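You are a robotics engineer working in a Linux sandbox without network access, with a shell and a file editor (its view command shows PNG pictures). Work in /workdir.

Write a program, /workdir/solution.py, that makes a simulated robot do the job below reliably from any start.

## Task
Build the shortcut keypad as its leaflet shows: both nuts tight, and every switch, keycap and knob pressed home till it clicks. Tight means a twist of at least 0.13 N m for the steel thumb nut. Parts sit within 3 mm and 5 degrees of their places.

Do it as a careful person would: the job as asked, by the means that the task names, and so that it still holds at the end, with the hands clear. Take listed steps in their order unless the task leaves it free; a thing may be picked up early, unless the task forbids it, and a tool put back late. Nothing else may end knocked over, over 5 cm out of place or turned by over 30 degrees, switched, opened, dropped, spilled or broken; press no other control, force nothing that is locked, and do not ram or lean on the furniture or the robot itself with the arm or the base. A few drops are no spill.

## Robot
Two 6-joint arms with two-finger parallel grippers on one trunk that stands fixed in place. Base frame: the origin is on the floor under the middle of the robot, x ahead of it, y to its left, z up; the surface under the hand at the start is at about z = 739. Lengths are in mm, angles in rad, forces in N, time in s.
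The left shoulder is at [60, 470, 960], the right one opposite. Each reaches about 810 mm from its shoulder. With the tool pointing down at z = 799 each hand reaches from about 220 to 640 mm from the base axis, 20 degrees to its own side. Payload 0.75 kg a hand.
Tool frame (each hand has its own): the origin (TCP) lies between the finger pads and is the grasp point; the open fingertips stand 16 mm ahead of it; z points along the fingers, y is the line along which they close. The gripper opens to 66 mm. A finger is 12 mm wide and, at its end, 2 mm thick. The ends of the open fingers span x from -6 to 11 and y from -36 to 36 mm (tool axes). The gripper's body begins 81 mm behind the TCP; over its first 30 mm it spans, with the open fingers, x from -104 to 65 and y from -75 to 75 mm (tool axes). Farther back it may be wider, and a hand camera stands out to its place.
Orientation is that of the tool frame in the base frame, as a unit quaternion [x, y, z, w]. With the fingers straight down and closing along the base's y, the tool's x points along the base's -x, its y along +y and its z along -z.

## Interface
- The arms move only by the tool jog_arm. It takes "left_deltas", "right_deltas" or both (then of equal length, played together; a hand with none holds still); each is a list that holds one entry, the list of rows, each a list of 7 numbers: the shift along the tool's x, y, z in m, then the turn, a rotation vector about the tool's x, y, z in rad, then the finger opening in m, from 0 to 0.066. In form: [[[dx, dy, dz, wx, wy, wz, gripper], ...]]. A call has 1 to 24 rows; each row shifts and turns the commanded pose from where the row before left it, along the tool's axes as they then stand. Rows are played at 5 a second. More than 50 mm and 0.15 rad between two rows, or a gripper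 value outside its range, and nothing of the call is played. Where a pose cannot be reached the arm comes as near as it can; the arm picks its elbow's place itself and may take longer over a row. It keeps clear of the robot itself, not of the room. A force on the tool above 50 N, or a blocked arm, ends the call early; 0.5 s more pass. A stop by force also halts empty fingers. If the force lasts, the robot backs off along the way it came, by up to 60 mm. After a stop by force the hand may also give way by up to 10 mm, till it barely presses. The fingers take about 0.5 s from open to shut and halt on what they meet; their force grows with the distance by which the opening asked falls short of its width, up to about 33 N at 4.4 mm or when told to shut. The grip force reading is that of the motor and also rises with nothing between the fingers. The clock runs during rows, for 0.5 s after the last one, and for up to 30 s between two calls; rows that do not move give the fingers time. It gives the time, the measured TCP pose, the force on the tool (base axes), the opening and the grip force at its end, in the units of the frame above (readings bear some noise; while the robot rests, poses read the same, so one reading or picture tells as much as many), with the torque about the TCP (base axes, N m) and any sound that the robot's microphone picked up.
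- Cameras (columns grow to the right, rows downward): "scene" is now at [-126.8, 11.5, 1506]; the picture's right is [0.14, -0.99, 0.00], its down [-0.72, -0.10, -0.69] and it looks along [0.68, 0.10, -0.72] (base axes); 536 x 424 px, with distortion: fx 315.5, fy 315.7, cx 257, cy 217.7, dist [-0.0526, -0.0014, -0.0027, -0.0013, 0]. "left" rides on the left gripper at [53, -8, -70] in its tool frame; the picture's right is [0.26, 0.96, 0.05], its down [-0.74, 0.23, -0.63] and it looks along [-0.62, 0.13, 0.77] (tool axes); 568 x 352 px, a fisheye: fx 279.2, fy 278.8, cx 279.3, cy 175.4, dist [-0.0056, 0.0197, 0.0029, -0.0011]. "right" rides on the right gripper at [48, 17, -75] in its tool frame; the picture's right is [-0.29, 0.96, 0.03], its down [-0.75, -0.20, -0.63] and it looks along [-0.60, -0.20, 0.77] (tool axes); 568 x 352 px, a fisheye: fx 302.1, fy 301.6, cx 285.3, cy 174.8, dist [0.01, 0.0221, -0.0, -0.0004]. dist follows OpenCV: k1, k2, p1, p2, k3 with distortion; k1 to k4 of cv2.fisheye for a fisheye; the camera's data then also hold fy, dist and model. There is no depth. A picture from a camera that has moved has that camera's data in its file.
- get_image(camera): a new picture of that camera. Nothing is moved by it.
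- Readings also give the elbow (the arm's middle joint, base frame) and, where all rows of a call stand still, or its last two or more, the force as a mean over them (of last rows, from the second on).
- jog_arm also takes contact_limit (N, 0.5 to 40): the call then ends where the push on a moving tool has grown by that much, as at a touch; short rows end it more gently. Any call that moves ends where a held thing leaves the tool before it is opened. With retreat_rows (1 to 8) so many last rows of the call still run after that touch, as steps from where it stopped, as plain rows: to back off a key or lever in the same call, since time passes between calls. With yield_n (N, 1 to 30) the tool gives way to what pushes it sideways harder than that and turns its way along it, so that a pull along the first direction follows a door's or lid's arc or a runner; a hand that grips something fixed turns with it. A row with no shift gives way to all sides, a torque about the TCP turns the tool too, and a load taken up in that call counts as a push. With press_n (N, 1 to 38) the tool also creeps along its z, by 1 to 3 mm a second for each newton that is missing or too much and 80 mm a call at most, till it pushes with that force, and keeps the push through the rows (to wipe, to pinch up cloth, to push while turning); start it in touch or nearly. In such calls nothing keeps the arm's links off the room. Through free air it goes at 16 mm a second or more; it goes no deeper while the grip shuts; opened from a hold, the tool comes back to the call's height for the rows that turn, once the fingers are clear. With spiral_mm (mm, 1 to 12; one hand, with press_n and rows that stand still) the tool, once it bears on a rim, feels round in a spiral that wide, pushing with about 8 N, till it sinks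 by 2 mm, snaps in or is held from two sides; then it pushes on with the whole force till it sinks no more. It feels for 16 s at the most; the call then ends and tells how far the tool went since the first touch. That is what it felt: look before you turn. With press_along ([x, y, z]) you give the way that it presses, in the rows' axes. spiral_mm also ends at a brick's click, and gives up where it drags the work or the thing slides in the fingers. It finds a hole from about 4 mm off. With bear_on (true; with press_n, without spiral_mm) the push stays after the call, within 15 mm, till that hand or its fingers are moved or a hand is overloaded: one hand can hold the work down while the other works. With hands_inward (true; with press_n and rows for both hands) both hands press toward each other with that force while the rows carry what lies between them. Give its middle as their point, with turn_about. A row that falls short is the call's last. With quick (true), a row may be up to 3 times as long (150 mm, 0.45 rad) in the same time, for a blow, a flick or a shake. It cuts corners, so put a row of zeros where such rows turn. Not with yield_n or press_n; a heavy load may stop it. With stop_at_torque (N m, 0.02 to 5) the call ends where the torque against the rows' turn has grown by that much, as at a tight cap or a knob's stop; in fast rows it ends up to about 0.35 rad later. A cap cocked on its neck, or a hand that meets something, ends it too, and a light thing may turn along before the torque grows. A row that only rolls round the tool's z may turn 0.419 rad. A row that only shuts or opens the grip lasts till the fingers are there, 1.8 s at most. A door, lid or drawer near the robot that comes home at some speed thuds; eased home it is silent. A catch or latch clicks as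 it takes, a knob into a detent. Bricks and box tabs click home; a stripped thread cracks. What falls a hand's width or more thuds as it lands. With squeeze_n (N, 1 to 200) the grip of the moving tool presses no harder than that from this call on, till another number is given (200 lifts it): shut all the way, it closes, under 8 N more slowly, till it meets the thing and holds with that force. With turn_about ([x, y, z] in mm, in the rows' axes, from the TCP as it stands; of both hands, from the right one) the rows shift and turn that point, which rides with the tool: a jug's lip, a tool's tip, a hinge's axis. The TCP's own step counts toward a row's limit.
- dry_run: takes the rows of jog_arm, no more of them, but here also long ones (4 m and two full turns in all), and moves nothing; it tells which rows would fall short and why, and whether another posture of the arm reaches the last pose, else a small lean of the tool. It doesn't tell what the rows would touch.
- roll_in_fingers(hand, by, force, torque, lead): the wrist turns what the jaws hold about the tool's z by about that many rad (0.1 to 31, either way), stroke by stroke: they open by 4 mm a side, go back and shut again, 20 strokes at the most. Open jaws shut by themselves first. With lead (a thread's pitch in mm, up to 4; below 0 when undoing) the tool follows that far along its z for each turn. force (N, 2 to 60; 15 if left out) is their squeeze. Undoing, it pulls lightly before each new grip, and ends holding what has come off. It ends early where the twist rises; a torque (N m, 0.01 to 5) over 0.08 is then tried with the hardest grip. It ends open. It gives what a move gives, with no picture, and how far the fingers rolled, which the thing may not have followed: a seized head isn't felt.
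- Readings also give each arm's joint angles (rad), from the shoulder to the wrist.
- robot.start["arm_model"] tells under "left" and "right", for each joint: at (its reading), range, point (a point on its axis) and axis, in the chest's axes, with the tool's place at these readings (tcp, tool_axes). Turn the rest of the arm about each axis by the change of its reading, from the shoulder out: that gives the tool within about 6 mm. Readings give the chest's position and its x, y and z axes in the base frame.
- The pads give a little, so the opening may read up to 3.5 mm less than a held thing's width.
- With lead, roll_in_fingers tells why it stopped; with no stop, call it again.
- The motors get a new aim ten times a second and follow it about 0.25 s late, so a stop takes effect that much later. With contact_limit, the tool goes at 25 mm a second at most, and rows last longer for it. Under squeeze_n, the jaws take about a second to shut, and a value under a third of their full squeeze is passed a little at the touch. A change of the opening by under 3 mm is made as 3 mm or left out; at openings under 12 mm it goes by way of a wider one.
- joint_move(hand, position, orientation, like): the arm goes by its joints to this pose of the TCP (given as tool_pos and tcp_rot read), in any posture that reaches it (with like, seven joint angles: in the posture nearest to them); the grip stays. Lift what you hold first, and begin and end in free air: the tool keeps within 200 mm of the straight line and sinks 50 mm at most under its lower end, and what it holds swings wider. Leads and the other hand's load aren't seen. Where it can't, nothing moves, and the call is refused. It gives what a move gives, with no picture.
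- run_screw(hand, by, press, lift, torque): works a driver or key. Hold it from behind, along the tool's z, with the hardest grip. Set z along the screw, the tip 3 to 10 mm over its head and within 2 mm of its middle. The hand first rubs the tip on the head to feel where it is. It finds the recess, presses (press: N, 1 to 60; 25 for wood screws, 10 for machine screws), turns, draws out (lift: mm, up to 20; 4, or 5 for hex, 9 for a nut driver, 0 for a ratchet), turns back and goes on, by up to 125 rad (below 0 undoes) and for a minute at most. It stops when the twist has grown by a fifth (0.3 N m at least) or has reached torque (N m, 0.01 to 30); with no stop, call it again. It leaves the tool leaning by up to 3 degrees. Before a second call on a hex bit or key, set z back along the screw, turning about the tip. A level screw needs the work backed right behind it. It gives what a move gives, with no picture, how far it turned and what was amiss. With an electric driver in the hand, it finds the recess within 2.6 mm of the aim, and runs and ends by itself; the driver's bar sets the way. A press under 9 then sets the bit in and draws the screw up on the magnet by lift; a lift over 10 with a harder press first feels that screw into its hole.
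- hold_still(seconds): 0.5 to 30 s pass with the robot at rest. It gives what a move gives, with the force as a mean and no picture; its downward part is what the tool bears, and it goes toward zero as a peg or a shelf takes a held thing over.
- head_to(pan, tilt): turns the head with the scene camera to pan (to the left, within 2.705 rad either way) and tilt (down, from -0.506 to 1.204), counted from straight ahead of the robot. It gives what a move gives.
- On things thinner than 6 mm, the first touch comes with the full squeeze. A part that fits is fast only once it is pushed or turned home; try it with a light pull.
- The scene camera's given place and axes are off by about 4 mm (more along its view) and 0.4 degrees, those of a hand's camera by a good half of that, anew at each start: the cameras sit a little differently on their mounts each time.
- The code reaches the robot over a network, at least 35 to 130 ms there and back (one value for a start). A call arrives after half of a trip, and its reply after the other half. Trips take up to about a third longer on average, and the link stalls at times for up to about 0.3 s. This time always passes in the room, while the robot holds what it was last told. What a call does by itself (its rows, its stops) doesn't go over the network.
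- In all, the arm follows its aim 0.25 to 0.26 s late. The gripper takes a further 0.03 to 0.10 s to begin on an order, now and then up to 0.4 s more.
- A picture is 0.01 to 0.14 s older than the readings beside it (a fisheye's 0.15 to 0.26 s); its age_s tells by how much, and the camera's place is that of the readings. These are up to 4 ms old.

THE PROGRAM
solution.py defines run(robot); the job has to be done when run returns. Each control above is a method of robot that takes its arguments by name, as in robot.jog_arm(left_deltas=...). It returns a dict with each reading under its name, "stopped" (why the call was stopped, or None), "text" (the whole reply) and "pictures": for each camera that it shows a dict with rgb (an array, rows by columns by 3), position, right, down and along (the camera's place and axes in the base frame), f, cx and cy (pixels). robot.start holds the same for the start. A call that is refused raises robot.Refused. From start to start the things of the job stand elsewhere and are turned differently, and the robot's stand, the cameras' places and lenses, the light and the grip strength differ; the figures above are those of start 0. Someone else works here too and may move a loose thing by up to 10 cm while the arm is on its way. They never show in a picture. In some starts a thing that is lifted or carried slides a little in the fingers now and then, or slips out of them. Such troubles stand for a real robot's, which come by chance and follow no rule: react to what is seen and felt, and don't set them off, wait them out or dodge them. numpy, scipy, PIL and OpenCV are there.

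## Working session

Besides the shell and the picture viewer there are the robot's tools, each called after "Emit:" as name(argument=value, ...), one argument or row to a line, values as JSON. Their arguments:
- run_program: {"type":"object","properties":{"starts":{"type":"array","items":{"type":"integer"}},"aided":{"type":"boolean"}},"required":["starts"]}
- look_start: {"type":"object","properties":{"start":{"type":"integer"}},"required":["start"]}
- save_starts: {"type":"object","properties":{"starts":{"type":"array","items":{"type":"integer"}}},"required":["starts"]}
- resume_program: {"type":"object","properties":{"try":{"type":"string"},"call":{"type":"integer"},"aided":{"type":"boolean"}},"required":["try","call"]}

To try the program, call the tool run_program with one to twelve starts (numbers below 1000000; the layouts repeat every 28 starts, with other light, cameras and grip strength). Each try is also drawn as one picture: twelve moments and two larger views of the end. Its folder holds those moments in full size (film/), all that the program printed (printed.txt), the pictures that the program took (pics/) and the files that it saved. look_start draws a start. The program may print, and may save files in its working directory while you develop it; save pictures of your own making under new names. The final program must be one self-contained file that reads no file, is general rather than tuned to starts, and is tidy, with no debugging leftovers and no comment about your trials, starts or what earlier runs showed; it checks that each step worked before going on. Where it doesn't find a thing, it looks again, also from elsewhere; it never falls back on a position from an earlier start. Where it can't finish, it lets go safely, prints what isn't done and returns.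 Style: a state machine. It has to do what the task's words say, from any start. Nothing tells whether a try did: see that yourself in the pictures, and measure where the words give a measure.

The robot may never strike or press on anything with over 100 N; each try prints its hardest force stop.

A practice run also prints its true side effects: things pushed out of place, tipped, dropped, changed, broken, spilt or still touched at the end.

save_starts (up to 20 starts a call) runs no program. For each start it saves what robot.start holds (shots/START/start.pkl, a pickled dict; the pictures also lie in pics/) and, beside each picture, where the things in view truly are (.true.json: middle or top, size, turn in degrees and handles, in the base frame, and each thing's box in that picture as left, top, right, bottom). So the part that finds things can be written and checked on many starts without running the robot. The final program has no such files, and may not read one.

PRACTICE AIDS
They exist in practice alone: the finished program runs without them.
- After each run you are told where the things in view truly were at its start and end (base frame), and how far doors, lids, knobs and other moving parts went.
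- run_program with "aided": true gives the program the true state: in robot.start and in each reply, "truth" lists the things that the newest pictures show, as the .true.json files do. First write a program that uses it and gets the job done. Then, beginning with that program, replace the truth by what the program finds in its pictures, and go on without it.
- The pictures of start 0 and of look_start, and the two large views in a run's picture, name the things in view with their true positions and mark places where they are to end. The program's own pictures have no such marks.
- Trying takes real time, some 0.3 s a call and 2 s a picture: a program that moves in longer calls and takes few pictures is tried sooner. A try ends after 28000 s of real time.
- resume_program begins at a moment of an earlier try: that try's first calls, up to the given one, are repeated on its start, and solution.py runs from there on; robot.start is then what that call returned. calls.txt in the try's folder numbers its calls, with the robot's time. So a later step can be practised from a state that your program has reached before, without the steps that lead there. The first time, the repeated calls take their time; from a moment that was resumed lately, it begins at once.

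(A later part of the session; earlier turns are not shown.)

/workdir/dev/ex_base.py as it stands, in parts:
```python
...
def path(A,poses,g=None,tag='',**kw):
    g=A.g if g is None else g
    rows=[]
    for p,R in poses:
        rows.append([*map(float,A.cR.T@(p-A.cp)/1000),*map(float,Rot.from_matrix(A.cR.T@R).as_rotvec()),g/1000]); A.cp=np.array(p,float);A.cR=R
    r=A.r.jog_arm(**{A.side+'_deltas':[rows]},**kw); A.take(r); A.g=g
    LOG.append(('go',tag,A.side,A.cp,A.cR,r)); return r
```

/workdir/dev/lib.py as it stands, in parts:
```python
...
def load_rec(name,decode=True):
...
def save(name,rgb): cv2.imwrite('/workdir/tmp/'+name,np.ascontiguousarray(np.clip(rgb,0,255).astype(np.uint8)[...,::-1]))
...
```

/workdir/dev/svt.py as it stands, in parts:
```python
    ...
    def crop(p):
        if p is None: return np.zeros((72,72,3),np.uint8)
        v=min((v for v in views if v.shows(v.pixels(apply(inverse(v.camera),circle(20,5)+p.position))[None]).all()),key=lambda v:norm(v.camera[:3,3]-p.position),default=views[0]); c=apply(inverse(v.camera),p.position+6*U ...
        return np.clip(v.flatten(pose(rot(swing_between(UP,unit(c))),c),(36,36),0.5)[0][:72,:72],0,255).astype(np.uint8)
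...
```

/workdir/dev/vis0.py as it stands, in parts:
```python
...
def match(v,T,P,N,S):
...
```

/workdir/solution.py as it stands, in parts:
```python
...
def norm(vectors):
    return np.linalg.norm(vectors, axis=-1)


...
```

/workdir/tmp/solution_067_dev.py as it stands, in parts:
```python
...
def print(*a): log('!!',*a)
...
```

Emit:
run_program(
  starts=[210,211,212,213,214,215,216,217,218,219,220,221],
)

```text
start 210: the program ran to its end; ended at 2365 s after 1516 calls; force stops 0; side effects: none; picture: runs/070_start210/film.png
truly, at the start (base frame, mm): keypad base middle [488.0, -34.0, 744.0], turned -100.0 degrees; keypad circuit board middle [287.0, 191.0, 740.0], turned 90.0 degrees; switch plate middle [350.0, -152.0, 742.0], turned 91.0 degrees; steel thumb nut middle [430.0, -176.0, 734.0], turned -177.0 degrees; steel thumb nut middle [439.0, -298.0, 734.0], turned 74.0 degrees; pink key switch middle [572.0, 221.0, 738.0], turned 97.0 degrees; orange key switch middle [406.0, 48.0, 738.0], turned 138.0 degrees; red key switch middle [461.0, 249.0, 738.0], turned 91.0 degrees; blue key switch middle [369.0, 244.0, 738.0], turned -85.0 degrees; white key switch middle [390.0, 15.0, 738.0], turned 171.0 degrees; pink keycap middle [425.0, -247.0, 734.0], turned 53.0 degrees; orange keycap middle [414.0, -38.0, 734.0], turned -62.0 degrees; yellow keycap middle [345.0, 207.0, 734.0], turned 85.0 degrees; red keycap middle [413.0, -120.0, 734.0], turned -107.0 degrees; green keycap middle [657.0, -293.0, 734.0], turned 115.0 degrees; white keycap middle [295.0, -178.0, 734.0], turned -81.0 degrees
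truly, at the end (base frame, mm): keypad base middle [411.0, -24.0, 744.0], turned -89.0 degrees; keypad circuit board middle [410.0, -25.0, 758.0], turned -89.0 degrees; switch plate middle [410.0, -25.0, 752.0], turned -89.0 degrees; steel thumb nut middle [424.0, -122.0, 759.0], turned 115.0 degrees; steel thumb nut middle [421.0, 74.0, 759.0], turned -89.0 degrees; orange key switch middle [394.0, 22.0, 756.0], turned 1.0 degrees; yellow key switch middle [394.0, -1.0, 756.0], turned -179.0 degrees; red key switch middle [395.0, -25.0, 756.0], turned 91.0 degrees; green key switch middle [395.0, -48.0, 756.0], turned -179.0 degrees; blue key switch middle [395.0, -72.0, 756.0], turned 91.0 degrees; white key switch middle [396.0, -95.0, 756.0], turned 91.0 degrees; pink keycap middle [393.0, 46.0, 766.0], turned 1.0 degrees; orange keycap middle [394.0, 22.0, 766.0], turned -89.0 degrees; yellow keycap middle [394.0, -1.0, 766.0], turned 1.0 degrees; red keycap middle [395.0, -25.0, 766.0], turned -89.0 degrees; green keycap middle [395.0, -48.0, 766.0], turned -179.0 degrees
switch plate: it does not go onto the studs
thumb nut 2: the keypad is not where it was
thumb nut 2: the right arm was stopped: stopped in row 1 (right hand): the held thing left the tool; the commanded pose is now the measured one
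knob 2: the keypad is not where it was

start 211: the program ran to its end; ended at 2861 s after 1771 calls; force stops 0; side effects: none; picture: runs/070_start211/film.png
truly, at the start (base frame, mm): keypad base middle [467.0, 90.0, 745.0], turned -86.0 degrees; keypad circuit board middle [370.0, 309.0, 750.0], turned -103.0 degrees; switch plate middle [315.0, 32.0, 743.0], turned -99.0 degrees; steel thumb nut middle [330.0, 395.0, 735.0], turned 59.0 degrees; steel thumb nut middle [233.0, -55.0, 735.0], turned -154.0 degrees; green key switch middle [546.0, 112.0, 739.0], turned -26.0 degrees; orange key switch middle [509.0, 266.0, 739.0], turned -123.0 degrees; yellow key switch middle [480.0, 249.0, 739.0], turned -62.0 degrees; red key switch middle [729.0, 300.0, 739.0], turned -54.0 degrees; blue key switch middle [297.0, 257.0, 739.0], turned 120.0 degrees; pink key switch middle [534.0, 310.0, 745.0], turned 75.0 degrees; white key switch middle [479.0, 426.0, 739.0], turned 59.0 degrees; green keycap middle [534.0, 54.0, 735.0], turned -101.0 degrees; orange keycap middle [358.0, -64.0, 735.0], turned -101.0 degrees; yellow keycap middle [512.0, -61.0, 735.0], turned 149.0 degrees; red keycap middle [428.0, 269.0, 735.0], turned 20.0 degrees
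truly, at the end (base frame, mm): keypad base middle [404.0, -16.0, 745.0], turned -87.0 degrees; keypad circuit board middle [404.0, -16.0, 758.0], turned -87.0 degrees; switch plate middle [404.0, -16.0, 752.0], turned -87.0 degrees; steel thumb nut middle [410.0, 79.0, 759.0], turned -24.0 degrees; steel thumb nut middle [421.0, -110.0, 759.0], turned 7.0 degrees; yellow key switch middle [388.0, 6.0, 756.0], turned -87.0 degrees; red key switch middle [389.0, -17.0, 756.0], turned -87.0 degrees; pink key switch middle [392.0, -63.0, 756.0], turned -176.0 degrees; white key switch middle [393.0, -85.0, 756.0], turned -87.0 degrees; green keycap middle [385.0, 51.0, 766.0], turned -176.0 degrees; orange keycap middle [387.0, 28.0, 766.0], turned -177.0 degrees; yellow keycap middle [388.0, 6.0, 766.0], turned -177.0 degrees; red keycap middle [389.0, -17.0, 765.0], turned -177.0 degrees; blue keycap middle [390.0, -40.0, 765.0], turned 93.0 degrees; pink keycap middle [392.0, -63.0, 765.0], turned 4.0 degrees; white keycap middle [393.0, -85.0, 766.0], turned 93.0 degrees
switch 2: it does not sit at its place
switch 2: it does not sink into its seat

start 212: the program ran to its end; ended at 2612 s after 1678 calls; force stops 1, the hardest at 50 N; side effects: none; picture: runs/070_start212/film.png
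truly, at the start (base frame, mm): keypad base middle [470.0, -113.0, 756.0], turned -110.0 degrees; keypad circuit board middle [346.0, 30.0, 762.0], turned -100.0 degrees; switch plate middle [272.0, -226.0, 755.0], turned 77.0 degrees; steel thumb nut middle [430.0, -408.0, 747.0], turned 123.0 degrees; blue key switch middle [424.0, -14.0, 751.0], turned 67.0 degrees; orange key switch middle [417.0, 71.0, 751.0], turned 16.0 degrees; yellow key switch middle [373.0, 207.0, 751.0], turned 66.0 degrees; green key switch middle [486.0, 100.0, 756.0], turned -34.0 degrees; pink key switch middle [592.0, 71.0, 751.0], turned 102.0 degrees; red key switch middle [560.0, -58.0, 751.0], turned 6.0 degrees; white key switch middle [532.0, 150.0, 756.0], turned 28.0 degrees; blue keycap middle [386.0, -302.0, 747.0], turned -158.0 degrees; orange keycap middle [483.0, -292.0, 747.0], turned -173.0 degrees; yellow keycap middle [291.0, -451.0, 747.0], turned 45.0 degrees; green keycap middle [354.0, -237.0, 747.0], turned 130.0 degrees; pink keycap middle [398.0, -365.0, 747.0], turned -86.0 degrees
truly, at the end (base frame, mm): keypad base middle [414.0, -83.0, 756.0], turned -93.0 degrees; keypad circuit board middle [414.0, -84.0, 770.0], turned -93.0 degrees; switch plate middle [414.0, -83.0, 764.0], turned -93.0 degrees; steel thumb nut middle [430.0, 12.0, 771.0], turned 41.0 degrees; steel thumb nut middle [420.0, -180.0, 771.0], turned -47.0 degrees; blue key switch middle [402.0, -13.0, 768.0], turned 177.0 degrees; orange key switch middle [401.0, -36.0, 768.0], turned -93.0 degrees; yellow key switch middle [400.0, -59.0, 768.0], turned -93.0 degrees; red key switch middle [396.0, -128.0, 768.0], turned -4.0 degrees; white key switch middle [395.0, -151.0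, 768.0], turned -93.0 degrees; blue keycap middle [402.0, -13.0, 778.0], turned 87.0 degrees; orange keycap middle [401.0, -36.0, 778.0], turned -3.0 degrees; yellow keycap middle [400.0, -59.0, 778.0], turned 86.0 degrees; green keycap middle [398.0, -82.0, 778.0], turned 178.0 degrees; pink keycap middle [397.0, -105.0, 778.0], turned -2.0 degrees; red keycap middle [396.0, -128.0, 778.0], turned -94.0 degrees
thumb nut 1: the left arm was stopped: stopped in row 1 (right hand): the force on the tool passed its limit at 50 N (the readings are from after the stop); the commanded pose is now the measured one
thumb nut 2: the right arm was stopped: stopped in row 1 (right hand): the held thing left the tool; the commanded pose is now the measured one
switch 7: it is no longer there

start 213: the program ran to its end; ended at 2231 s after 1371 calls; force stops 0; side effects: none; picture: runs/070_start213/film.png
truly, at the start (base frame, mm): keypad base middle [443.0, 78.0, 748.0], turned -109.0 degrees; keypad circuit board middle [372.0, 270.0, 753.0], turned 111.0 degrees; switch plate middle [313.0, -68.0, 745.0], turned 86.0 degrees; steel thumb nut middle [550.0, -196.0, 737.0], turned 33.0 degrees; steel thumb nut middle [503.0, -100.0, 737.0], turned -23.0 degrees; blue key switch middle [537.0, 131.0, 742.0], turned 66.0 degrees; orange key switch middle [496.0, 375.0, 742.0], turned 149.0 degrees; yellow key switch middle [261.0, 212.0, 742.0], turned -93.0 degrees; green key switch middle [677.0, 318.0, 742.0], turned 120.0 degrees; pink key switch middle [295.0, 80.0, 742.0], turned -31.0 degrees; red key switch middle [520.0, 231.0, 747.0], turned -121.0 degrees; white key switch middle [618.0, 283.0, 742.0], turned 86.0 degrees; blue keycap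 middle [550.0, 77.0, 737.0], turned -93.0 degrees; orange keycap middle [391.0, -126.0, 737.0], turned -101.0 degrees; yellow keycap middle [462.0, -241.0, 737.0], turned -97.0 degrees; green keycap middle [421.0, -180.0, 737.0], turned -14.0 degrees
truly, at the end (base frame, mm): keypad base middle [387.0, 54.0, 748.0], turned -110.0 degrees; keypad circuit board middle [386.0, 54.0, 762.0], turned -109.0 degrees; switch plate middle [386.0, 54.0, 756.0], turned -109.0 degrees; steel thumb nut middle [431.0, 145.0, 763.0], turned 117.0 degrees; steel thumb nut middle [364.0, -44.0, 763.0], turned -158.0 degrees; orange key switch middle [387.0, 105.0, 759.0], turned -110.0 degrees; yellow key switch middle [379.0, 82.0, 759.0], turned -109.0 degrees; white key switch middle [347.0, -8.0, 759.0], turned 160.0 degrees; blue keycap middle [395.0, 128.0, 770.0], turned -19.0 degrees; orange keycap middle [387.0, 105.0, 770.0], turned 160.0 degrees; yellow keycap middle [379.0, 82.0, 770.0], turned -110.0 degrees; green keycap middle [371.0, 60.0, 770.0], turned -21.0 degrees; pink keycap middle [363.0, 37.0, 770.0], turned 71.0 degrees; red keycap middle [355.0, 15.0, 770.0], turned 71.0 degrees; white keycap middle [347.0, -8.0, 770.0], turned -110.0 degrees; black knob middle [389.0, 15.0, 769.0], turned -73.0 degrees
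switch 1: it is no longer there

start 214: the program ran to its end; ended at 2537 s after 1617 calls; force stops 0; side effects: none; picture: runs/070_start214/film.png
truly, at the start (base frame, mm): keypad base middle [519.0, 73.0, 755.0], turned -72.0 degrees; keypad circuit board middle [304.0, 138.0, 760.0], turned 104.0 degrees; switch plate middle [369.0, -116.0, 753.0], turned -82.0 degrees; steel thumb nut middle [506.0, -282.0, 745.0], turned -28.0 degrees; steel thumb nut middle [323.0, -164.0, 745.0], turned 122.0 degrees; pink key switch middle [464.0, -84.0, 749.0], turned 34.0 degrees; orange key switch middle [390.0, 58.0, 749.0], turned 111.0 degrees; yellow key switch middle [442.0, 40.0, 749.0], turned 97.0 degrees; green key switch middle [268.0, 278.0, 749.0], turned -9.0 degrees; blue key switch middle [392.0, 165.0, 749.0], turned -97.0 degrees; white key switch middle [471.0, 238.0, 755.0], turned 130.0 degrees; pink keycap middle [712.0, -261.0, 745.0], turned -100.0 degrees; orange keycap middle [456.0, -278.0, 745.0], turned -90.0 degrees; yellow keycap middle [545.0, 264.0, 745.0], turned 10.0 degrees; green keycap middle [569.0, -151.0, 745.0], turned -135.0 degrees; red keycap middle [402.0, -253.0, 745.0], turned -171.0 degrees
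truly, at the end (base frame, mm): keypad base middle [428.0, 4.0, 755.0], turned -94.0 degrees; keypad circuit board middle [428.0, 4.0, 769.0], turned -94.0 degrees; switch plate middle [428.0, 4.0, 763.0], turned -94.0 degrees; steel thumb nut middle [432.0, -95.0, 770.0], turned 87.0 degrees; steel thumb nut middle [448.0, 102.0, 770.0], turned -110.0 degrees; green key switch middle [413.0, 6.0, 767.0], turned 86.0 degrees; red key switch middle [411.0, -18.0, 767.0], turned -94.0 degrees; white key switch middle [407.0, -65.0, 767.0], turned -94.0 degrees; pink keycap middle [418.0, 76.0, 777.0], turned -4.0 degrees; orange keycap middle [416.0, 53.0, 777.0], turned -94.0 degrees; yellow keycap middle [414.0, 29.0, 777.0], turned -94.0 degrees; green keycap middle [413.0, 6.0, 777.0], turned -95.0 degrees; red keycap middle [411.0, -18.0, 777.0], turned -95.0 degrees; blue keycap middle [409.0, -42.0, 777.0], turned -5.0 degrees; white keycap middle [407.0, -65.0, 777.0], turned 85.0 degrees; black knob middle [446.0, 38.0, 776.0], turned 38.0 degrees
circuit board: the left arm was stopped: stopped in row 10 (right hand): the held thing left the tool; the commanded pose is now the measured one
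circuit board: the left arm was stopped: stopped in row 14 (right hand): the held thing left the tool; the commanded pose is now the measured one
thumb nut 2: the fingers have come off it

start 215: the program ran to its end; ended at 2633 s after 1607 calls; force stops 0; side effects: none; picture: runs/070_start215/film.png
truly, at the start (base frame, mm): keypad base middle [562.0, -29.0, 756.0], turned -103.0 degrees; keypad circuit board middle [392.0, 176.0, 762.0], turned 66.0 degrees; switch plate middle [319.0, -103.0, 754.0], turned 74.0 degrees; steel thumb nut middle [382.0, -133.0, 746.0], turned -140.0 degrees; steel thumb nut middle [439.0, -140.0, 746.0], turned 49.0 degrees; blue key switch middle [429.0, 302.0, 750.0], turned 115.0 degrees; orange key switch middle [608.0, 121.0, 750.0], turned -67.0 degrees; yellow key switch middle [448.0, 169.0, 750.0], turned -98.0 degrees; green key switch middle [430.0, 101.0, 750.0], turned 70.0 degrees; pink key switch middle [611.0, 268.0, 750.0], turned 18.0 degrees; red key switch middle [320.0, 172.0, 750.0], turned 103.0 degrees; white key switch middle [700.0, 236.0, 750.0], turned -115.0 degrees; blue keycap middle [393.0, -188.0, 745.0], turned -1.0 degrees; orange keycap middle [518.0, -267.0, 745.0], turned 148.0 degrees; yellow keycap middle [458.0, -267.0, 745.0], turned -102.0 degrees; green keycap middle [456.0, 49.0, 745.0], turned -45.0 degrees
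truly, at the end (base frame, mm): keypad base middle [434.0, 36.0, 756.0], turned -105.0 degrees; keypad circuit board middle [434.0, 36.0, 770.0], turned -105.0 degrees; switch plate middle [434.0, 36.0, 763.0], turned -105.0 degrees; steel thumb nut middle [471.0, 129.0, 771.0], turned 159.0 degrees; steel thumb nut middle [420.0, -63.0, 771.0], turned 26.0 degrees; green key switch middle [418.0, 40.0, 767.0], turned 76.0 degrees; pink key switch middle [412.0, 17.0, 767.0], turned -16.0 degrees; blue keycap middle [437.0, 109.0, 777.0], turned -15.0 degrees; orange keycap middle [431.0, 86.0, 777.0], turned 75.0 degrees; yellow keycap middle [425.0, 63.0, 777.0], turned -105.0 degrees; green keycap middle [418.0, 40.0, 777.0], turned -106.0 degrees; pink keycap middle [412.0, 17.0, 777.0], turned -15.0 degrees; red keycap middle [406.0, -6.0, 777.0], turned -105.0 degrees; white keycap middle [400.0, -29.0, 777.0], turned -105.0 degrees; black knob middle [440.0, -3.0, 776.0], turned 2.0 degrees; black knob middle [458.0, 66.0, 776.0], turned -169.0 degrees
switch 2: it is no longer there

start 216: the program ran to its end; ended at 2252 s after 1385 calls; force stops 0; side effects: none; picture: runs/070_start216/film.png
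truly, at the start (base frame, mm): keypad base middle [508.0, 8.0, 758.0], turned -85.0 degrees; keypad circuit board middle [382.0, -96.0, 753.0], turned 87.0 degrees; switch plate middle [337.0, 189.0, 765.0], turned -91.0 degrees; steel thumb nut middle [437.0, -37.0, 748.0], turned -130.0 degrees; steel thumb nut middle [407.0, 169.0, 748.0], turned -82.0 degrees; green key switch middle [591.0, 236.0, 752.0], turned -28.0 degrees; orange key switch middle [652.0, 304.0, 752.0], turned 152.0 degrees; yellow key switch middle [575.0, 42.0, 752.0], turned 151.0 degrees; red key switch middle [400.0, 246.0, 752.0], turned 46.0 degrees; pink key switch middle [553.0, 156.0, 752.0], turned 87.0 degrees; blue key switch middle [419.0, 296.0, 752.0], turned 2.0 degrees; white key switch middle [399.0, 77.0, 752.0], turned -103.0 degrees; green keycap middle [334.0, -246.0, 748.0], turned 53.0 degrees; orange keycap middle [591.0, 128.0, 748.0], turned -63.0 degrees; yellow keycap middle [571.0, 2.0, 748.0], turned -161.0 degrees; red keycap middle [438.0, -203.0, 748.0], turned 7.0 degrees
truly, at the end (base frame, mm): keypad base middle [415.0, 11.0, 758.0], turned -87.0 degrees; keypad circuit board middle [415.0, 11.0, 771.0], turned -87.0 degrees; switch plate middle [414.0, 11.0, 765.0], turned -87.0 degrees; steel thumb nut middle [431.0, -84.0, 772.0], turned 153.0 degrees; steel thumb nut middle [421.0, 106.0, 772.0], turned -151.0 degrees; green key switch middle [396.0, 79.0, 769.0], turned -87.0 degrees; orange key switch middle [397.0, 56.0, 769.0], turned 92.0 degrees; yellow key switch middle [398.0, 33.0, 769.0], turned 93.0 degrees; red key switch middle [399.0, 10.0, 769.0], turned -177.0 degrees; blue key switch middle [402.0, -35.0, 769.0], turned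 93.0 degrees; white key switch middle [403.0, -58.0, 769.0], turned -87.0 degrees; green keycap middle [396.0, 79.0, 779.0], turned 3.0 degrees; orange keycap middle [397.0, 56.0, 779.0], turned -87.0 degrees; yellow keycap middle [398.0, 33.0, 779.0], turned -87.0 degrees; red keycap middle [399.0, 10.0, 779.0], turned -87.0 degrees; pink keycap middle [400.0, -13.0, 779.0], turned -178.0 degrees
circuit board: it is no longer there
circuit board: the hand does not get down to it
circuit board: it does not go onto the studs
thumb nut 1: the left arm was stopped: stopped in row 1 (left hand): the held thing left the tool; the commanded pose is now the measured one
thumb nut 2: the right arm was stopped: stopped in row 1 (right hand): the held thing left the tool; the commanded pose is now the measured one

start 217: the program ran to its end; ended at 2434 s after 1502 calls; force stops 0; side effects: none; picture: runs/070_start217/film.png
truly, at the start (base frame, mm): keypad base middle [493.0, -58.0, 758.0], turned -85.0 degrees; keypad circuit board middle [329.0, -165.0, 754.0], turned -83.0 degrees; switch plate middle [324.0, 99.0, 763.0], turned 88.0 degrees; steel thumb nut middle [392.0, -243.0, 748.0], turned 21.0 degrees; steel thumb nut middle [387.0, -21.0, 748.0], turned -91.0 degrees; blue key switch middle [480.0, 102.0, 752.0], turned -87.0 degrees; orange key switch middle [547.0, 235.0, 752.0], turned 92.0 degrees; yellow key switch middle [382.0, 119.0, 752.0], turned -115.0 degrees; green key switch middle [538.0, 97.0, 752.0], turned -145.0 degrees; pink key switch middle [612.0, 278.0, 752.0], turned -145.0 degrees; red key switch middle [384.0, 263.0, 752.0], turned 130.0 degrees; white key switch middle [424.0, 132.0, 752.0], turned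 -146.0 degrees; blue keycap middle [391.0, -131.0, 748.0], turned 92.0 degrees; orange keycap middle [269.0, -190.0, 748.0], turned 13.0 degrees; yellow keycap middle [437.0, -234.0, 748.0], turned 152.0 degrees; green keycap middle [509.0, -323.0, 748.0], turned 101.0 degrees
truly, at the end (base frame, mm): keypad base middle [446.0, 10.0, 758.0], turned -86.0 degrees; keypad circuit board middle [446.0, 10.0, 772.0], turned -87.0 degrees; switch plate middle [445.0, 11.0, 766.0], turned -86.0 degrees; steel thumb nut middle [463.0, -85.0, 773.0], turned -158.0 degrees; orange key switch middle [427.0, 56.0, 769.0], turned -176.0 degrees; green key switch middle [430.0, 10.0, 769.0], turned -176.0 degrees; pink key switch middle [431.0, -13.0, 769.0], turned -176.0 degrees; red key switch middle [433.0, -36.0, 769.0], turned 3.0 degrees; white key switch middle [434.0, -59.0, 769.0], turned 94.0 degrees; blue keycap middle [426.0, 79.0, 779.0], turned 94.0 degrees; orange keycap middle [427.0, 56.0, 779.0], turned 4.0 degrees; yellow keycap middle [429.0, 33.0, 779.0], turned -176.0 degrees; green keycap middle [430.0, 10.0, 779.0], turned 2.0 degrees; pink keycap middle [431.0, -13.0, 779.0], turned 93.0 degrees; red keycap middle [433.0, -36.0, 779.0], turned 93.0 degrees; white keycap middle [434.0, -59.0, 779.0], turned -87.0 degrees
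switch 1: it is no longer there

start 218: the program ran to its end; ended at 2625 s after 1512 calls; force stops 0; side effects: none; picture: runs/070_start218/film.png
truly, at the start (base frame, mm): keypad base middle [479.0, 108.0, 743.0], turned -82.0 degrees; keypad circuit board middle [291.0, 258.0, 749.0], turned 97.0 degrees; switch plate middle [324.0, -34.0, 741.0], turned -85.0 degrees; steel thumb nut middle [247.0, 342.0, 733.0], turned -160.0 degrees; steel thumb nut middle [382.0, -40.0, 733.0], turned -137.0 degrees; green key switch middle [518.0, 359.0, 737.0], turned -33.0 degrees; orange key switch middle [394.0, 165.0, 737.0], turned -32.0 degrees; yellow key switch middle [294.0, 112.0, 737.0], turned -106.0 degrees; red key switch middle [257.0, 70.0, 737.0], turned 16.0 degrees; blue key switch middle [625.0, 392.0, 737.0], turned -8.0 degrees; pink key switch middle [524.0, 246.0, 737.0], turned -23.0 degrees; white key switch middle [540.0, 103.0, 737.0], turned 109.0 degrees; green keycap middle [397.0, 52.0, 733.0], turned -152.0 degrees; orange keycap middle [264.0, 1.0, 733.0], turned -67.0 degrees; yellow keycap middle [456.0, -68.0, 733.0], turned -176.0 degrees; red keycap middle [551.0, -118.0, 733.0], turned 55.0 degrees
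truly, at the end (base frame, mm): keypad base middle [396.0, 25.0, 743.0], turned -81.0 degrees; keypad circuit board middle [396.0, 24.0, 757.0], turned -81.0 degrees; switch plate middle [395.0, 25.0, 751.0], turned -81.0 degrees; steel thumb nut middle [423.0, -71.0, 758.0], turned 128.0 degrees; steel thumb nut middle [392.0, 124.0, 758.0], turned 78.0 degrees; green key switch middle [369.0, 92.0, 755.0], turned 99.0 degrees; orange key switch middle [372.0, 69.0, 755.0], turned -81.0 degrees; blue key switch middle [383.0, -1.0, 755.0], turned -81.0 degrees; pink key switch middle [387.0, -24.0, 755.0], turned -81.0 degrees; white key switch middle [391.0, -48.0, 755.0], turned 9.0 degrees; green keycap middle [369.0, 92.0, 765.0], turned -171.0 degrees; orange keycap middle [372.0, 69.0, 765.0], turned -171.0 degrees; yellow keycap middle [376.0, 45.0, 765.0], turned 9.0 degrees; red keycap middle [380.0, 22.0, 765.0], turned 98.0 degrees; blue keycap middle [383.0, -1.0, 765.0], turned -81.0 degrees; pink keycap middle [387.0, -24.0, 765.0], turned -81.0 degrees

start 219: the program ran to its end; ended at 2216 s after 1406 calls; force stops 0; side effects: none; picture: runs/070_start219/film.png
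truly, at the start (base frame, mm): keypad base middle [439.0, 34.0, 740.0], turned -96.0 degrees; keypad circuit board middle [286.0, 196.0, 745.0], turned -91.0 degrees; switch plate middle [274.0, -90.0, 738.0], turned 86.0 degrees; steel thumb nut middle [465.0, -176.0, 730.0], turned 103.0 degrees; steel thumb nut middle [337.0, 6.0, 730.0], turned -118.0 degrees; pink key switch middle [520.0, 59.0, 734.0], turned 24.0 degrees; orange key switch middle [344.0, 145.0, 734.0], turned -85.0 degrees; yellow key switch middle [565.0, 349.0, 734.0], turned -6.0 degrees; green key switch middle [507.0, -1.0, 734.0], turned 175.0 degrees; red key switch middle [518.0, 255.0, 734.0], turned -116.0 degrees; blue key switch middle [467.0, 182.0, 734.0], turned -90.0 degrees; white key switch middle [530.0, 328.0, 734.0], turned -31.0 degrees; pink keycap middle [394.0, -108.0, 730.0], turned 105.0 degrees; orange keycap middle [597.0, -216.0, 730.0], turned -142.0 degrees; yellow keycap middle [352.0, -275.0, 730.0], turned 172.0 degrees; green keycap middle [552.0, -283.0, 730.0], turned -28.0 degrees
truly, at the end (base frame, mm): keypad base middle [446.0, 41.0, 740.0], turned -104.0 degrees; keypad circuit board middle [446.0, 40.0, 753.0], turned -104.0 degrees; switch plate middle [446.0, 41.0, 747.0], turned -104.0 degrees; steel thumb nut middle [434.0, -55.0, 754.0], turned -57.0 degrees; steel thumb nut middle [481.0, 131.0, 754.0], turned 77.0 degrees; pink key switch middle [448.0, 111.0, 751.0], turned 165.0 degrees; orange key switch middle [443.0, 89.0, 751.0], turned -14.0 degrees; yellow key switch middle [437.0, 67.0, 751.0], turned 76.0 degrees; blue key switch middle [420.0, 0.0, 751.0], turned 76.0 degrees; white key switch middle [415.0, -23.0, 751.0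], turned -14.0 degrees; pink keycap middle [448.0, 111.0, 761.0], turned 76.0 degrees; orange keycap middle [443.0, 89.0, 761.0], turned 166.0 degrees; yellow keycap middle [437.0, 67.0, 761.0], turned 76.0 degrees; green keycap middle [432.0, 44.0, 761.0], turned 165.0 degrees; red keycap middle [426.0, 22.0, 761.0], turned 76.0 degrees; blue keycap middle [420.0, 0.0, 761.0], turned 167.0 degrees
switch 1: it does not sit at its place

start 220: the program ran to its end; ended at 1963 s after 1209 calls; force stops 0; side effects: none; picture: runs/070_start220/film.png
truly, at the start (base frame, mm): keypad base middle [392.0, -114.0, 744.0], turned -98.0 degrees; keypad circuit board middle [265.0, -226.0, 740.0], turned 91.0 degrees; switch plate middle [294.0, 129.0, 751.0], turned 89.0 degrees; steel thumb nut middle [321.0, -381.0, 735.0], turned -88.0 degrees; steel thumb nut middle [294.0, -50.0, 735.0], turned 174.0 degrees; blue key switch middle [500.0, 122.0, 739.0], turned 148.0 degrees; orange key switch middle [505.0, 10.0, 739.0], turned -17.0 degrees; yellow key switch middle [411.0, 210.0, 739.0], turned 91.0 degrees; pink key switch middle [495.0, -40.0, 739.0], turned 171.0 degrees; red key switch middle [574.0, 221.0, 739.0], turned 90.0 degrees; green key switch middle [201.0, -19.0, 739.0], turned -61.0 degrees; white key switch middle [460.0, 206.0, 739.0], turned 137.0 degrees; blue keycap middle [315.0, -84.0, 734.0], turned -33.0 degrees; orange keycap middle [424.0, -326.0, 734.0], turned 84.0 degrees; yellow keycap middle [449.0, -259.0, 734.0], turned 109.0 degrees; pink keycap middle [484.0, -333.0, 734.0], turned -133.0 degrees
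truly, at the end (base frame, mm): keypad base middle [383.0, -58.0, 744.0], turned -93.0 degrees; keypad circuit board middle [383.0, -58.0, 758.0], turned -93.0 degrees; switch plate middle [383.0, -58.0, 752.0], turned -93.0 degrees; steel thumb nut middle [389.0, -156.0, 759.0], turned 82.0 degrees; yellow key switch middle [368.0, -34.0, 756.0], turned 87.0 degrees; pink key switch middle [367.0, -57.0, 756.0], turned 177.0 degrees; red key switch middle [366.0, -80.0, 756.0], turned -3.0 degrees; green key switch middle [365.0, -104.0, 756.0], turned 87.0 degrees; white key switch middle [364.0, -127.0, 756.0], turned -93.0 degrees; blue keycap middle [371.0, 13.0, 766.0], turned 177.0 degrees; orange keycap middle [370.0, -10.0, 766.0], turned -3.0 degrees; yellow keycap middle [368.0, -34.0, 766.0], turned 178.0 degrees; pink keycap middle [367.0, -57.0, 766.0], turned -93.0 degrees; red keycap middle [366.0, -80.0, 766.0], turned 177.0 degrees; green keycap middle [365.0, -104.0, 766.0], turned 87.0 degrees; white keycap middle [364.0, -127.0, 766.0], turned -93.0 degrees

start 221: the program ran to its end; ended at 2409 s after 1430 calls; force stops 0; side effects: none; picture: runs/070_start221/film.png
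truly, at the start (base frame, mm): keypad base middle [554.0, 31.0, 748.0], turned -88.0 degrees; keypad circuit board middle [396.0, 149.0, 754.0], turned -96.0 degrees; switch plate middle [371.0, -95.0, 746.0], turned 88.0 degrees; steel thumb nut middle [534.0, -273.0, 739.0], turned 103.0 degrees; steel thumb nut middle [502.0, -123.0, 739.0], turned -129.0 degrees; pink key switch middle [636.0, 310.0, 743.0], turned -105.0 degrees; orange key switch middle [329.0, 308.0, 743.0], turned 89.0 degrees; yellow key switch middle [461.0, 133.0, 743.0], turned -67.0 degrees; green key switch middle [307.0, 201.0, 743.0], turned -8.0 degrees; red key switch middle [602.0, 328.0, 743.0], turned 154.0 degrees; blue key switch middle [488.0, 329.0, 743.0], turned -174.0 degrees; white key switch middle [317.0, 247.0, 743.0], turned 43.0 degrees; orange keycap middle [473.0, -8.0, 739.0], turned 11.0 degrees; yellow keycap middle [599.0, -193.0, 739.0], turned 143.0 degrees; green keycap middle [453.0, -160.0, 739.0], turned 24.0 degrees; red keycap middle [576.0, -123.0, 739.0], turned 114.0 degrees
truly, at the end (base frame, mm): keypad base middle [448.0, -21.0, 748.0], turned -93.0 degrees; keypad circuit board middle [448.0, -21.0, 762.0], turned -93.0 degrees; switch plate middle [448.0, -22.0, 756.0], turned -94.0 degrees; steel thumb nut middle [454.0, -114.0, 763.0], turned -158.0 degrees; steel thumb nut middle [465.0, 70.0, 763.0], turned -31.0 degrees; pink key switch middle [438.0, 46.0, 759.0], turned 177.0 degrees; orange key switch middle [436.0, 24.0, 759.0], turned 176.0 degrees; yellow key switch middle [435.0, 1.0, 759.0], turned -3.0 degrees; green key switch middle [433.0, -21.0, 759.0], turned 87.0 degrees; red key switch middle [432.0, -43.0, 759.0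], turned -4.0 degrees; blue key switch middle [431.0, -65.0, 759.0], turned -93.0 degrees; white key switch middle [429.0, -87.0, 759.0], turned -94.0 degrees; pink keycap middle [438.0, 46.0, 769.0], turned 176.0 degrees; orange keycap middle [436.0, 24.0, 769.0], turned -4.0 degrees; yellow keycap middle [435.0, 1.0, 769.0], turned 176.0 degrees; green keycap middle [433.0, -21.0, 769.0], turned -94.0 degrees
```

```bash
cd /workdir; ls runs/070_start210 runs/070_start210/film; ls runs/070_start210/pics | tail -4; ls runs/070_start210/pics | wc -l; tail -4 runs/070_start210/calls.txt | cut -c1-250; grep -c snap runs/070_*/calls.txt | head -3; grep -l 'Not done' runs/070_*/printed.txt; python - <<'E'
from PIL import Image
import glob
print(Image.open(sorted(glob.glob('runs/070_start210/film/*'))[-1]).size)
E
```

```text
runs/070_start210:
calls.txt
film
film.png
pics
printed.txt
solution.py

runs/070_start210/film:
00_0s.png
01_50s.png
02_106s.png
03_230s.png
04_360s.png
05_553s.png
06_807s.png
07_995s.png
08_1225s.png
09_1591s.png
10_1957s.png
11_2365s.png
996_left.json
996_left.png
998_left.json
998_left.png
892
1513 2359.9 s jog_arm
1514 2360.9 s jog_arm
1515 2361.6 s jog_arm
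1516 2365.0 s jog_arm
runs/070_start210/calls.txt:0
runs/070_start211/calls.txt:0
runs/070_start212/calls.txt:0
(640, 400)
```

```bash
cd /workdir && python - <<'E'
from PIL import Image,ImageDraw
import glob,os
W=Image.new('RGB',(3*520,4*300))
for i,r in enumerate(sorted(glob.glob('runs/070_*'))):
    im=Image.open(sorted(glob.glob(r+'/film/*'))[-1]).convert('RGB').crop((240,150,396,240)).resize((520,300),Image.LANCZOS)
    ImageDraw.Draw(im).text((4,4),r[-3:],fill=(255,0,0)); W.paste(im,(i%3*520,i//3*300))
W.save('tmp/m.png')
W=Image.new('RGB',(3*500,4*290))
for i,r in enumerate(sorted(glob.glob('runs/070_*'))):
    f=max(glob.glob(r+'/pics/*.png'),key=lambda f:int(os.path.basename(f).split('_')[0]))
    im=Image.open(f).convert('RGB').rotate(180).crop((34,20,534,310))
    ImageDraw.Draw(im).text((4,4),r[-3:]+' '+os.path.basename(f),fill=(255,255,0)); W.paste(im,(i%3*500,i//3*290))
W.save('tmp/m2.png')
E
```

```text
(no output)
```

View /workdir/tmp/m.png

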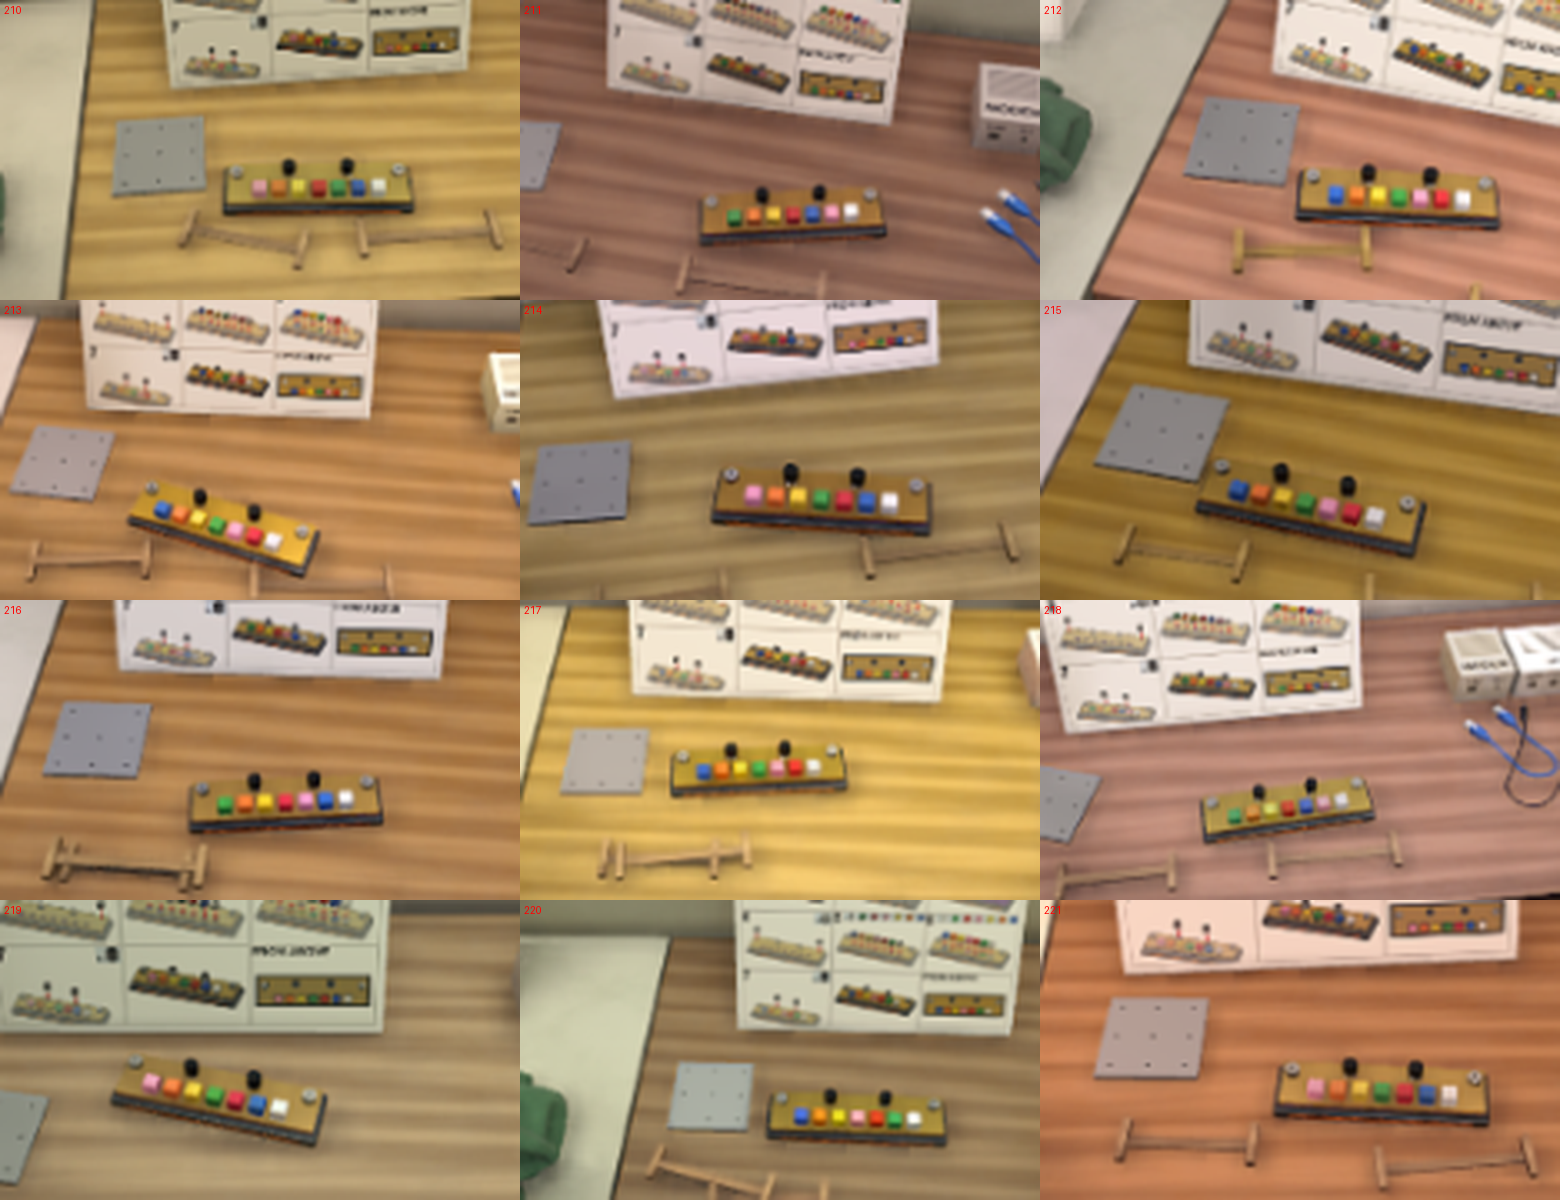

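View /workdir/tmp/m2.png

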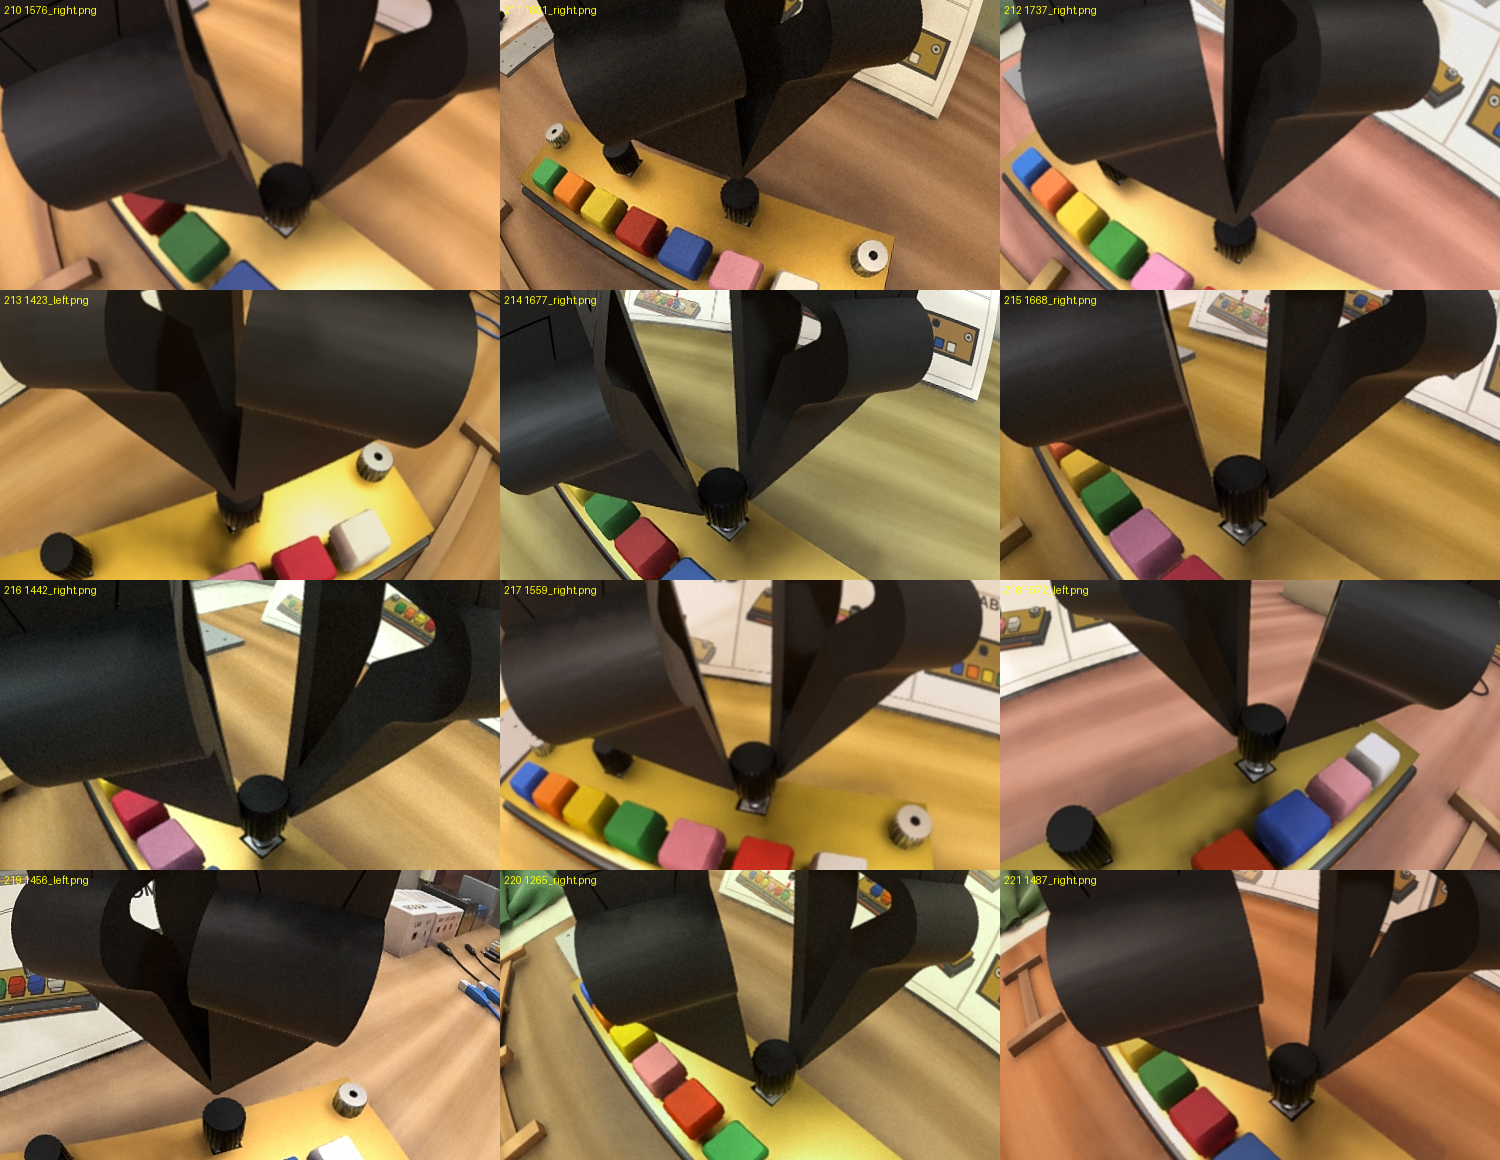

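```bash
cd /workdir && cp solution.py tmp/solution_070_final.py && cat > /tmp/a.py <<'E'
import sys,re; sys.path.insert(0,'dev')
from lib import *
for run in sorted(os.listdir('runs')):
    if run[:3]!='069': continue
    L=[l.split() for l in open(f'runs/{run}/out.txt') if re.match(r'\d+ t\d+ [A-Z_]{3,}',l)]
    S=[(int(a[0]),int(b[0]),a[2]) for a,b in zip(L,L[1:])]
    C={r['n']:(n,kw,r) for n,kw,r in load_rec(run,False) if isinstance(r,dict) and n=='jog_arm'}
    F=lambda r:max(np.linalg.norm(r[s+'_contact_force']) for s in ('left','right'))
    top={}
    for a,b,st in S:
        for k in range(a+1,b+1):
            if k in C:
                top[st]=max(top.get(st,0),F(C[k][2]))
                if st=='SLIDE' and 'left_deltas' in C[k][1] and 'right_deltas' in C[k][1]:
                    print(run[9:],k,*[[int(v) for v in C[q][2][s+'_contact_force']] for q in (k-1,k) for s in ('left','right')])
    print('   ',{k:int(v) for k,v in top.items() if v>28})
E
python /tmp/a.py; cat runs/070_start212/printed.txt | cut -c1-100; ls runs/070_start212/pics | sed 's/_.*//' | sort -n | uniq | sed -n 95,135p | tr '\n' ' '; cat runs/070_start212/pics/$(ls runs/070_start212/pics | grep json | head -1) | cut -c1-400
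```

```text
170 138 [6, -4, 0] [-1, 0, 2] [13, -9, -4] [14, 12, -6]
170 489 [-7, 4, 7] [-9, -8, 2] [-10, 15, 3] [12, 13, -4]
    {'SET_DOWN': 37, 'THREAD': 41, 'PRESS': 34, 'PUSH_HOME': 29}
171 105 [0, -1, 2] [9, 6, 0] [11, -11, -5] [-10, -9, 3]
    {'PRESS': 29, 'PUSH_HOME': 28}
172 195 [-4, 3, 8] [-1, 0, 1] [10, -11, -6] [-4, -6, 4]
    {'PRESS': 35, 'PUSH_HOME': 45}
173 167 [0, 0, 10] [9, 7, -1] [-11, 12, 3] [8, 7, 0]
173 348 [-1, 3, 7] [-9, -7, 5] [11, -10, -3] [11, 10, -3]
    {'PRESS': 34, 'PUSH_HOME': 31}
    {'PRESS': 29}
177 132 [-6, 5, 2] [0, 0, 9] [-7, 9, 3] [10, 13, -3]
    {}
179 262 [-1, 1, 0] [-13, -6, 3] [9, -11, 0] [11, 7, -4]
179 411 [-2, 4, 4] [-8, -6, 4] [8, -12, -2] [-9, -9, 4]
    {'PRESS': 32}
181 351 [-1, 1, 3] [-10, -10, 5] [10, -9, -4] [8, 9, -4]
    {'PRESS': 31, 'PUSH_HOME': 31}
    {'PRESS': 29}
    {'PICK': 31}
192 169 [-1, 2, -4] [-3, -3, 5] [8, -11, -3] [-8, -9, 7]
    {'PRESS': 33, 'PUSH_HOME': 45}
208 289 [-3, 1, 9] [-1, -1, 4] [1, 1, -6] [10, 13, -4]
    {'PUSH_HOME': 32}
thumb nut 1: the left arm was stopped: stopped in row 1 (right hand): the force on the tool passed i
thumb nut 2: the right arm was stopped: stopped in row 1 (right hand): the held thing left the tool;
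switch 7: it is no longer there
276 278 280 282 284 286 288 291 293 295 297 299 301 303 306 308 310 313 315 317 322 325 332 334 336 338 341 343 345 347 349 354 356 358 362 368 370 373 379 472 475 {"position": [308.4, 11.4, 1090.9], "right": [-0.3325, 0.9419, -0.0489], "down": [0.7955, 0.308, 0.5218], "along": [0.5065, 0.1346, -0.8516], "f": 296.9, "cx": 278.4, "cy": 170.7, "fy": 296.5, "dist": [0.0066, 0.0116, 0.0027, -0.0], "model": "fisheye", "age_s": 0.169}
```

```bash
cd /workdir && ls runs/070_start212/pics | grep png | sort -n | awk -F'[_.]' '$1>240&&$1<640{printf "%s%s ",$1,substr($2,1,1)}'; echo; awk '$1>=225&&$1<=470{printf "%s:%.1f%s ",$1,$2-p,($4=="get_image"?"P":"")} {p=$2}' runs/070_start212/calls.txt | sed 's/[0-9]*:0\.[0-9]P/P/g'
```

```text
246r 248r 250r 252r 255r 257r 259r 261r 263r 265r 267r 269r 274l 276l 278l 280l 282l 284l 286l 288l 291l 293l 295l 297l 299l 301l 303l 306l 308l 310l 313l 315l 317l 322l 325l 332l 334l 336l 338l 341l 343l 345l 347l 349l 354l 356l 358l 362l 368l 370l 373r 379l 472r 475l 477l 480r 489l 526l 528l 531r 533r 535r 537r 539r 541r 545r 547r 549r 553r 559r 561r 565l 572r 
225:1.7 P 227:3.7 P 229:2.0 P 231:2.0 P 233:2.1 P 235:5.4 236:1.4 237:3.7 P 239:2.0 P 241:1.7 P 243:1.9 P 245:2.5 P 247:3.0 P 249:1.9 P 251:1.7 P 253:1.9 P 255:1.9 P 257:2.3 P 259:1.9 P 261:1.9 P 263:1.9 P 265:2.1 P 267:24.7 P 269:3.4 P 271:3.1 P 273:9.1 274:1.2 P 276:1.6 P 278:1.6 P 280:1.0 281:0.9 282:1.0 283:1.5 P 285:3.2 P 287:1.6 288:2.4 289:0.9 290:1.0 291:1.8 292:2.7 P 294:3.2 P 296:3.1 P 298:8.3 P 300:3.1 P 302:3.3 P 304:6.6 P 306:1.6 P 308:1.5 P 310:1.0 311:0.9 312:1.0 313:1.6 P 315:4.9 P 317:1.7 P 319:2.5 320:4.8 P 322:2.9 323:0.9 324:1.3 325:1.8 326:4.0 P 328:3.1 P 330:3.9 331:4.6 P 333:1.5 334:2.3 335:1.2 336:4.8 P 338:1.6 339:1.0 340:1.0 341:1.1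 342:1.2 343:1.0 344:1.0 345:1.0 346:0.9 347:1.0 348:3.0 349:0.9 350:1.0 351:0.9 352:1.0 353:1.0 354:1.0 355:1.0 356:0.9 357:1.0 358:1.0 359:0.9 360:1.0 361:3.0 362:0.9 363:1.0 364:0.9 365:1.0 366:0.9 367:1.0 368:0.9 369:1.0 370:1.0 371:3.0 372:1.0 373:0.9 374:1.0 375:1.0 376:0.9 377:1.0 378:0.9 379:1.0 380:0.9 381:1.0 382:0.9 383:0.8 384:2.9 385:1.0 386:0.9 387:1.0 388:1.0 389:0.9 390:1.1 391:1.0 392:1.0 393:0.9 394:1.1 395:1.1 396:1.0 397:2.9 398:1.0 399:0.9 400:1.0 401:1.0 402:0.9 403:1.1 404:0.9 405:1.1 406:1.0 407:1.0 408:0.9 409:1.0 410:2.9 411:1.0 412:0.9 413:1.1 414:1.0 415:1.0 416:0.9 417:1.0 418:1.1 419:0.8 420:0.9 421:2.1 422:0.9 423:2.0 424:5.1 425:4.5 426:3.0 P 428:3.4 429:3.8 P 431:3.1 P 433:3.9 434:4.6 P 436:1.5 437:1.0 438:0.9 439:1.0 440:2.4 441:1.1 442:4.8 P 444:1.6 445:1.0 446:1.0 447:0.9 448:1.0 449:0.9 450:0.8 451:0.8 452:0.7 453:0.8 454:0.7 455:0.9 456:0.7 457:0.9 458:0.8 459:0.7 460:1.0 461:0.7 462:0.8 463:0.9 464:3.2 465:0.9 466:1.0 467:1.0 468:0.9 469:1.0 470:0.7 
```

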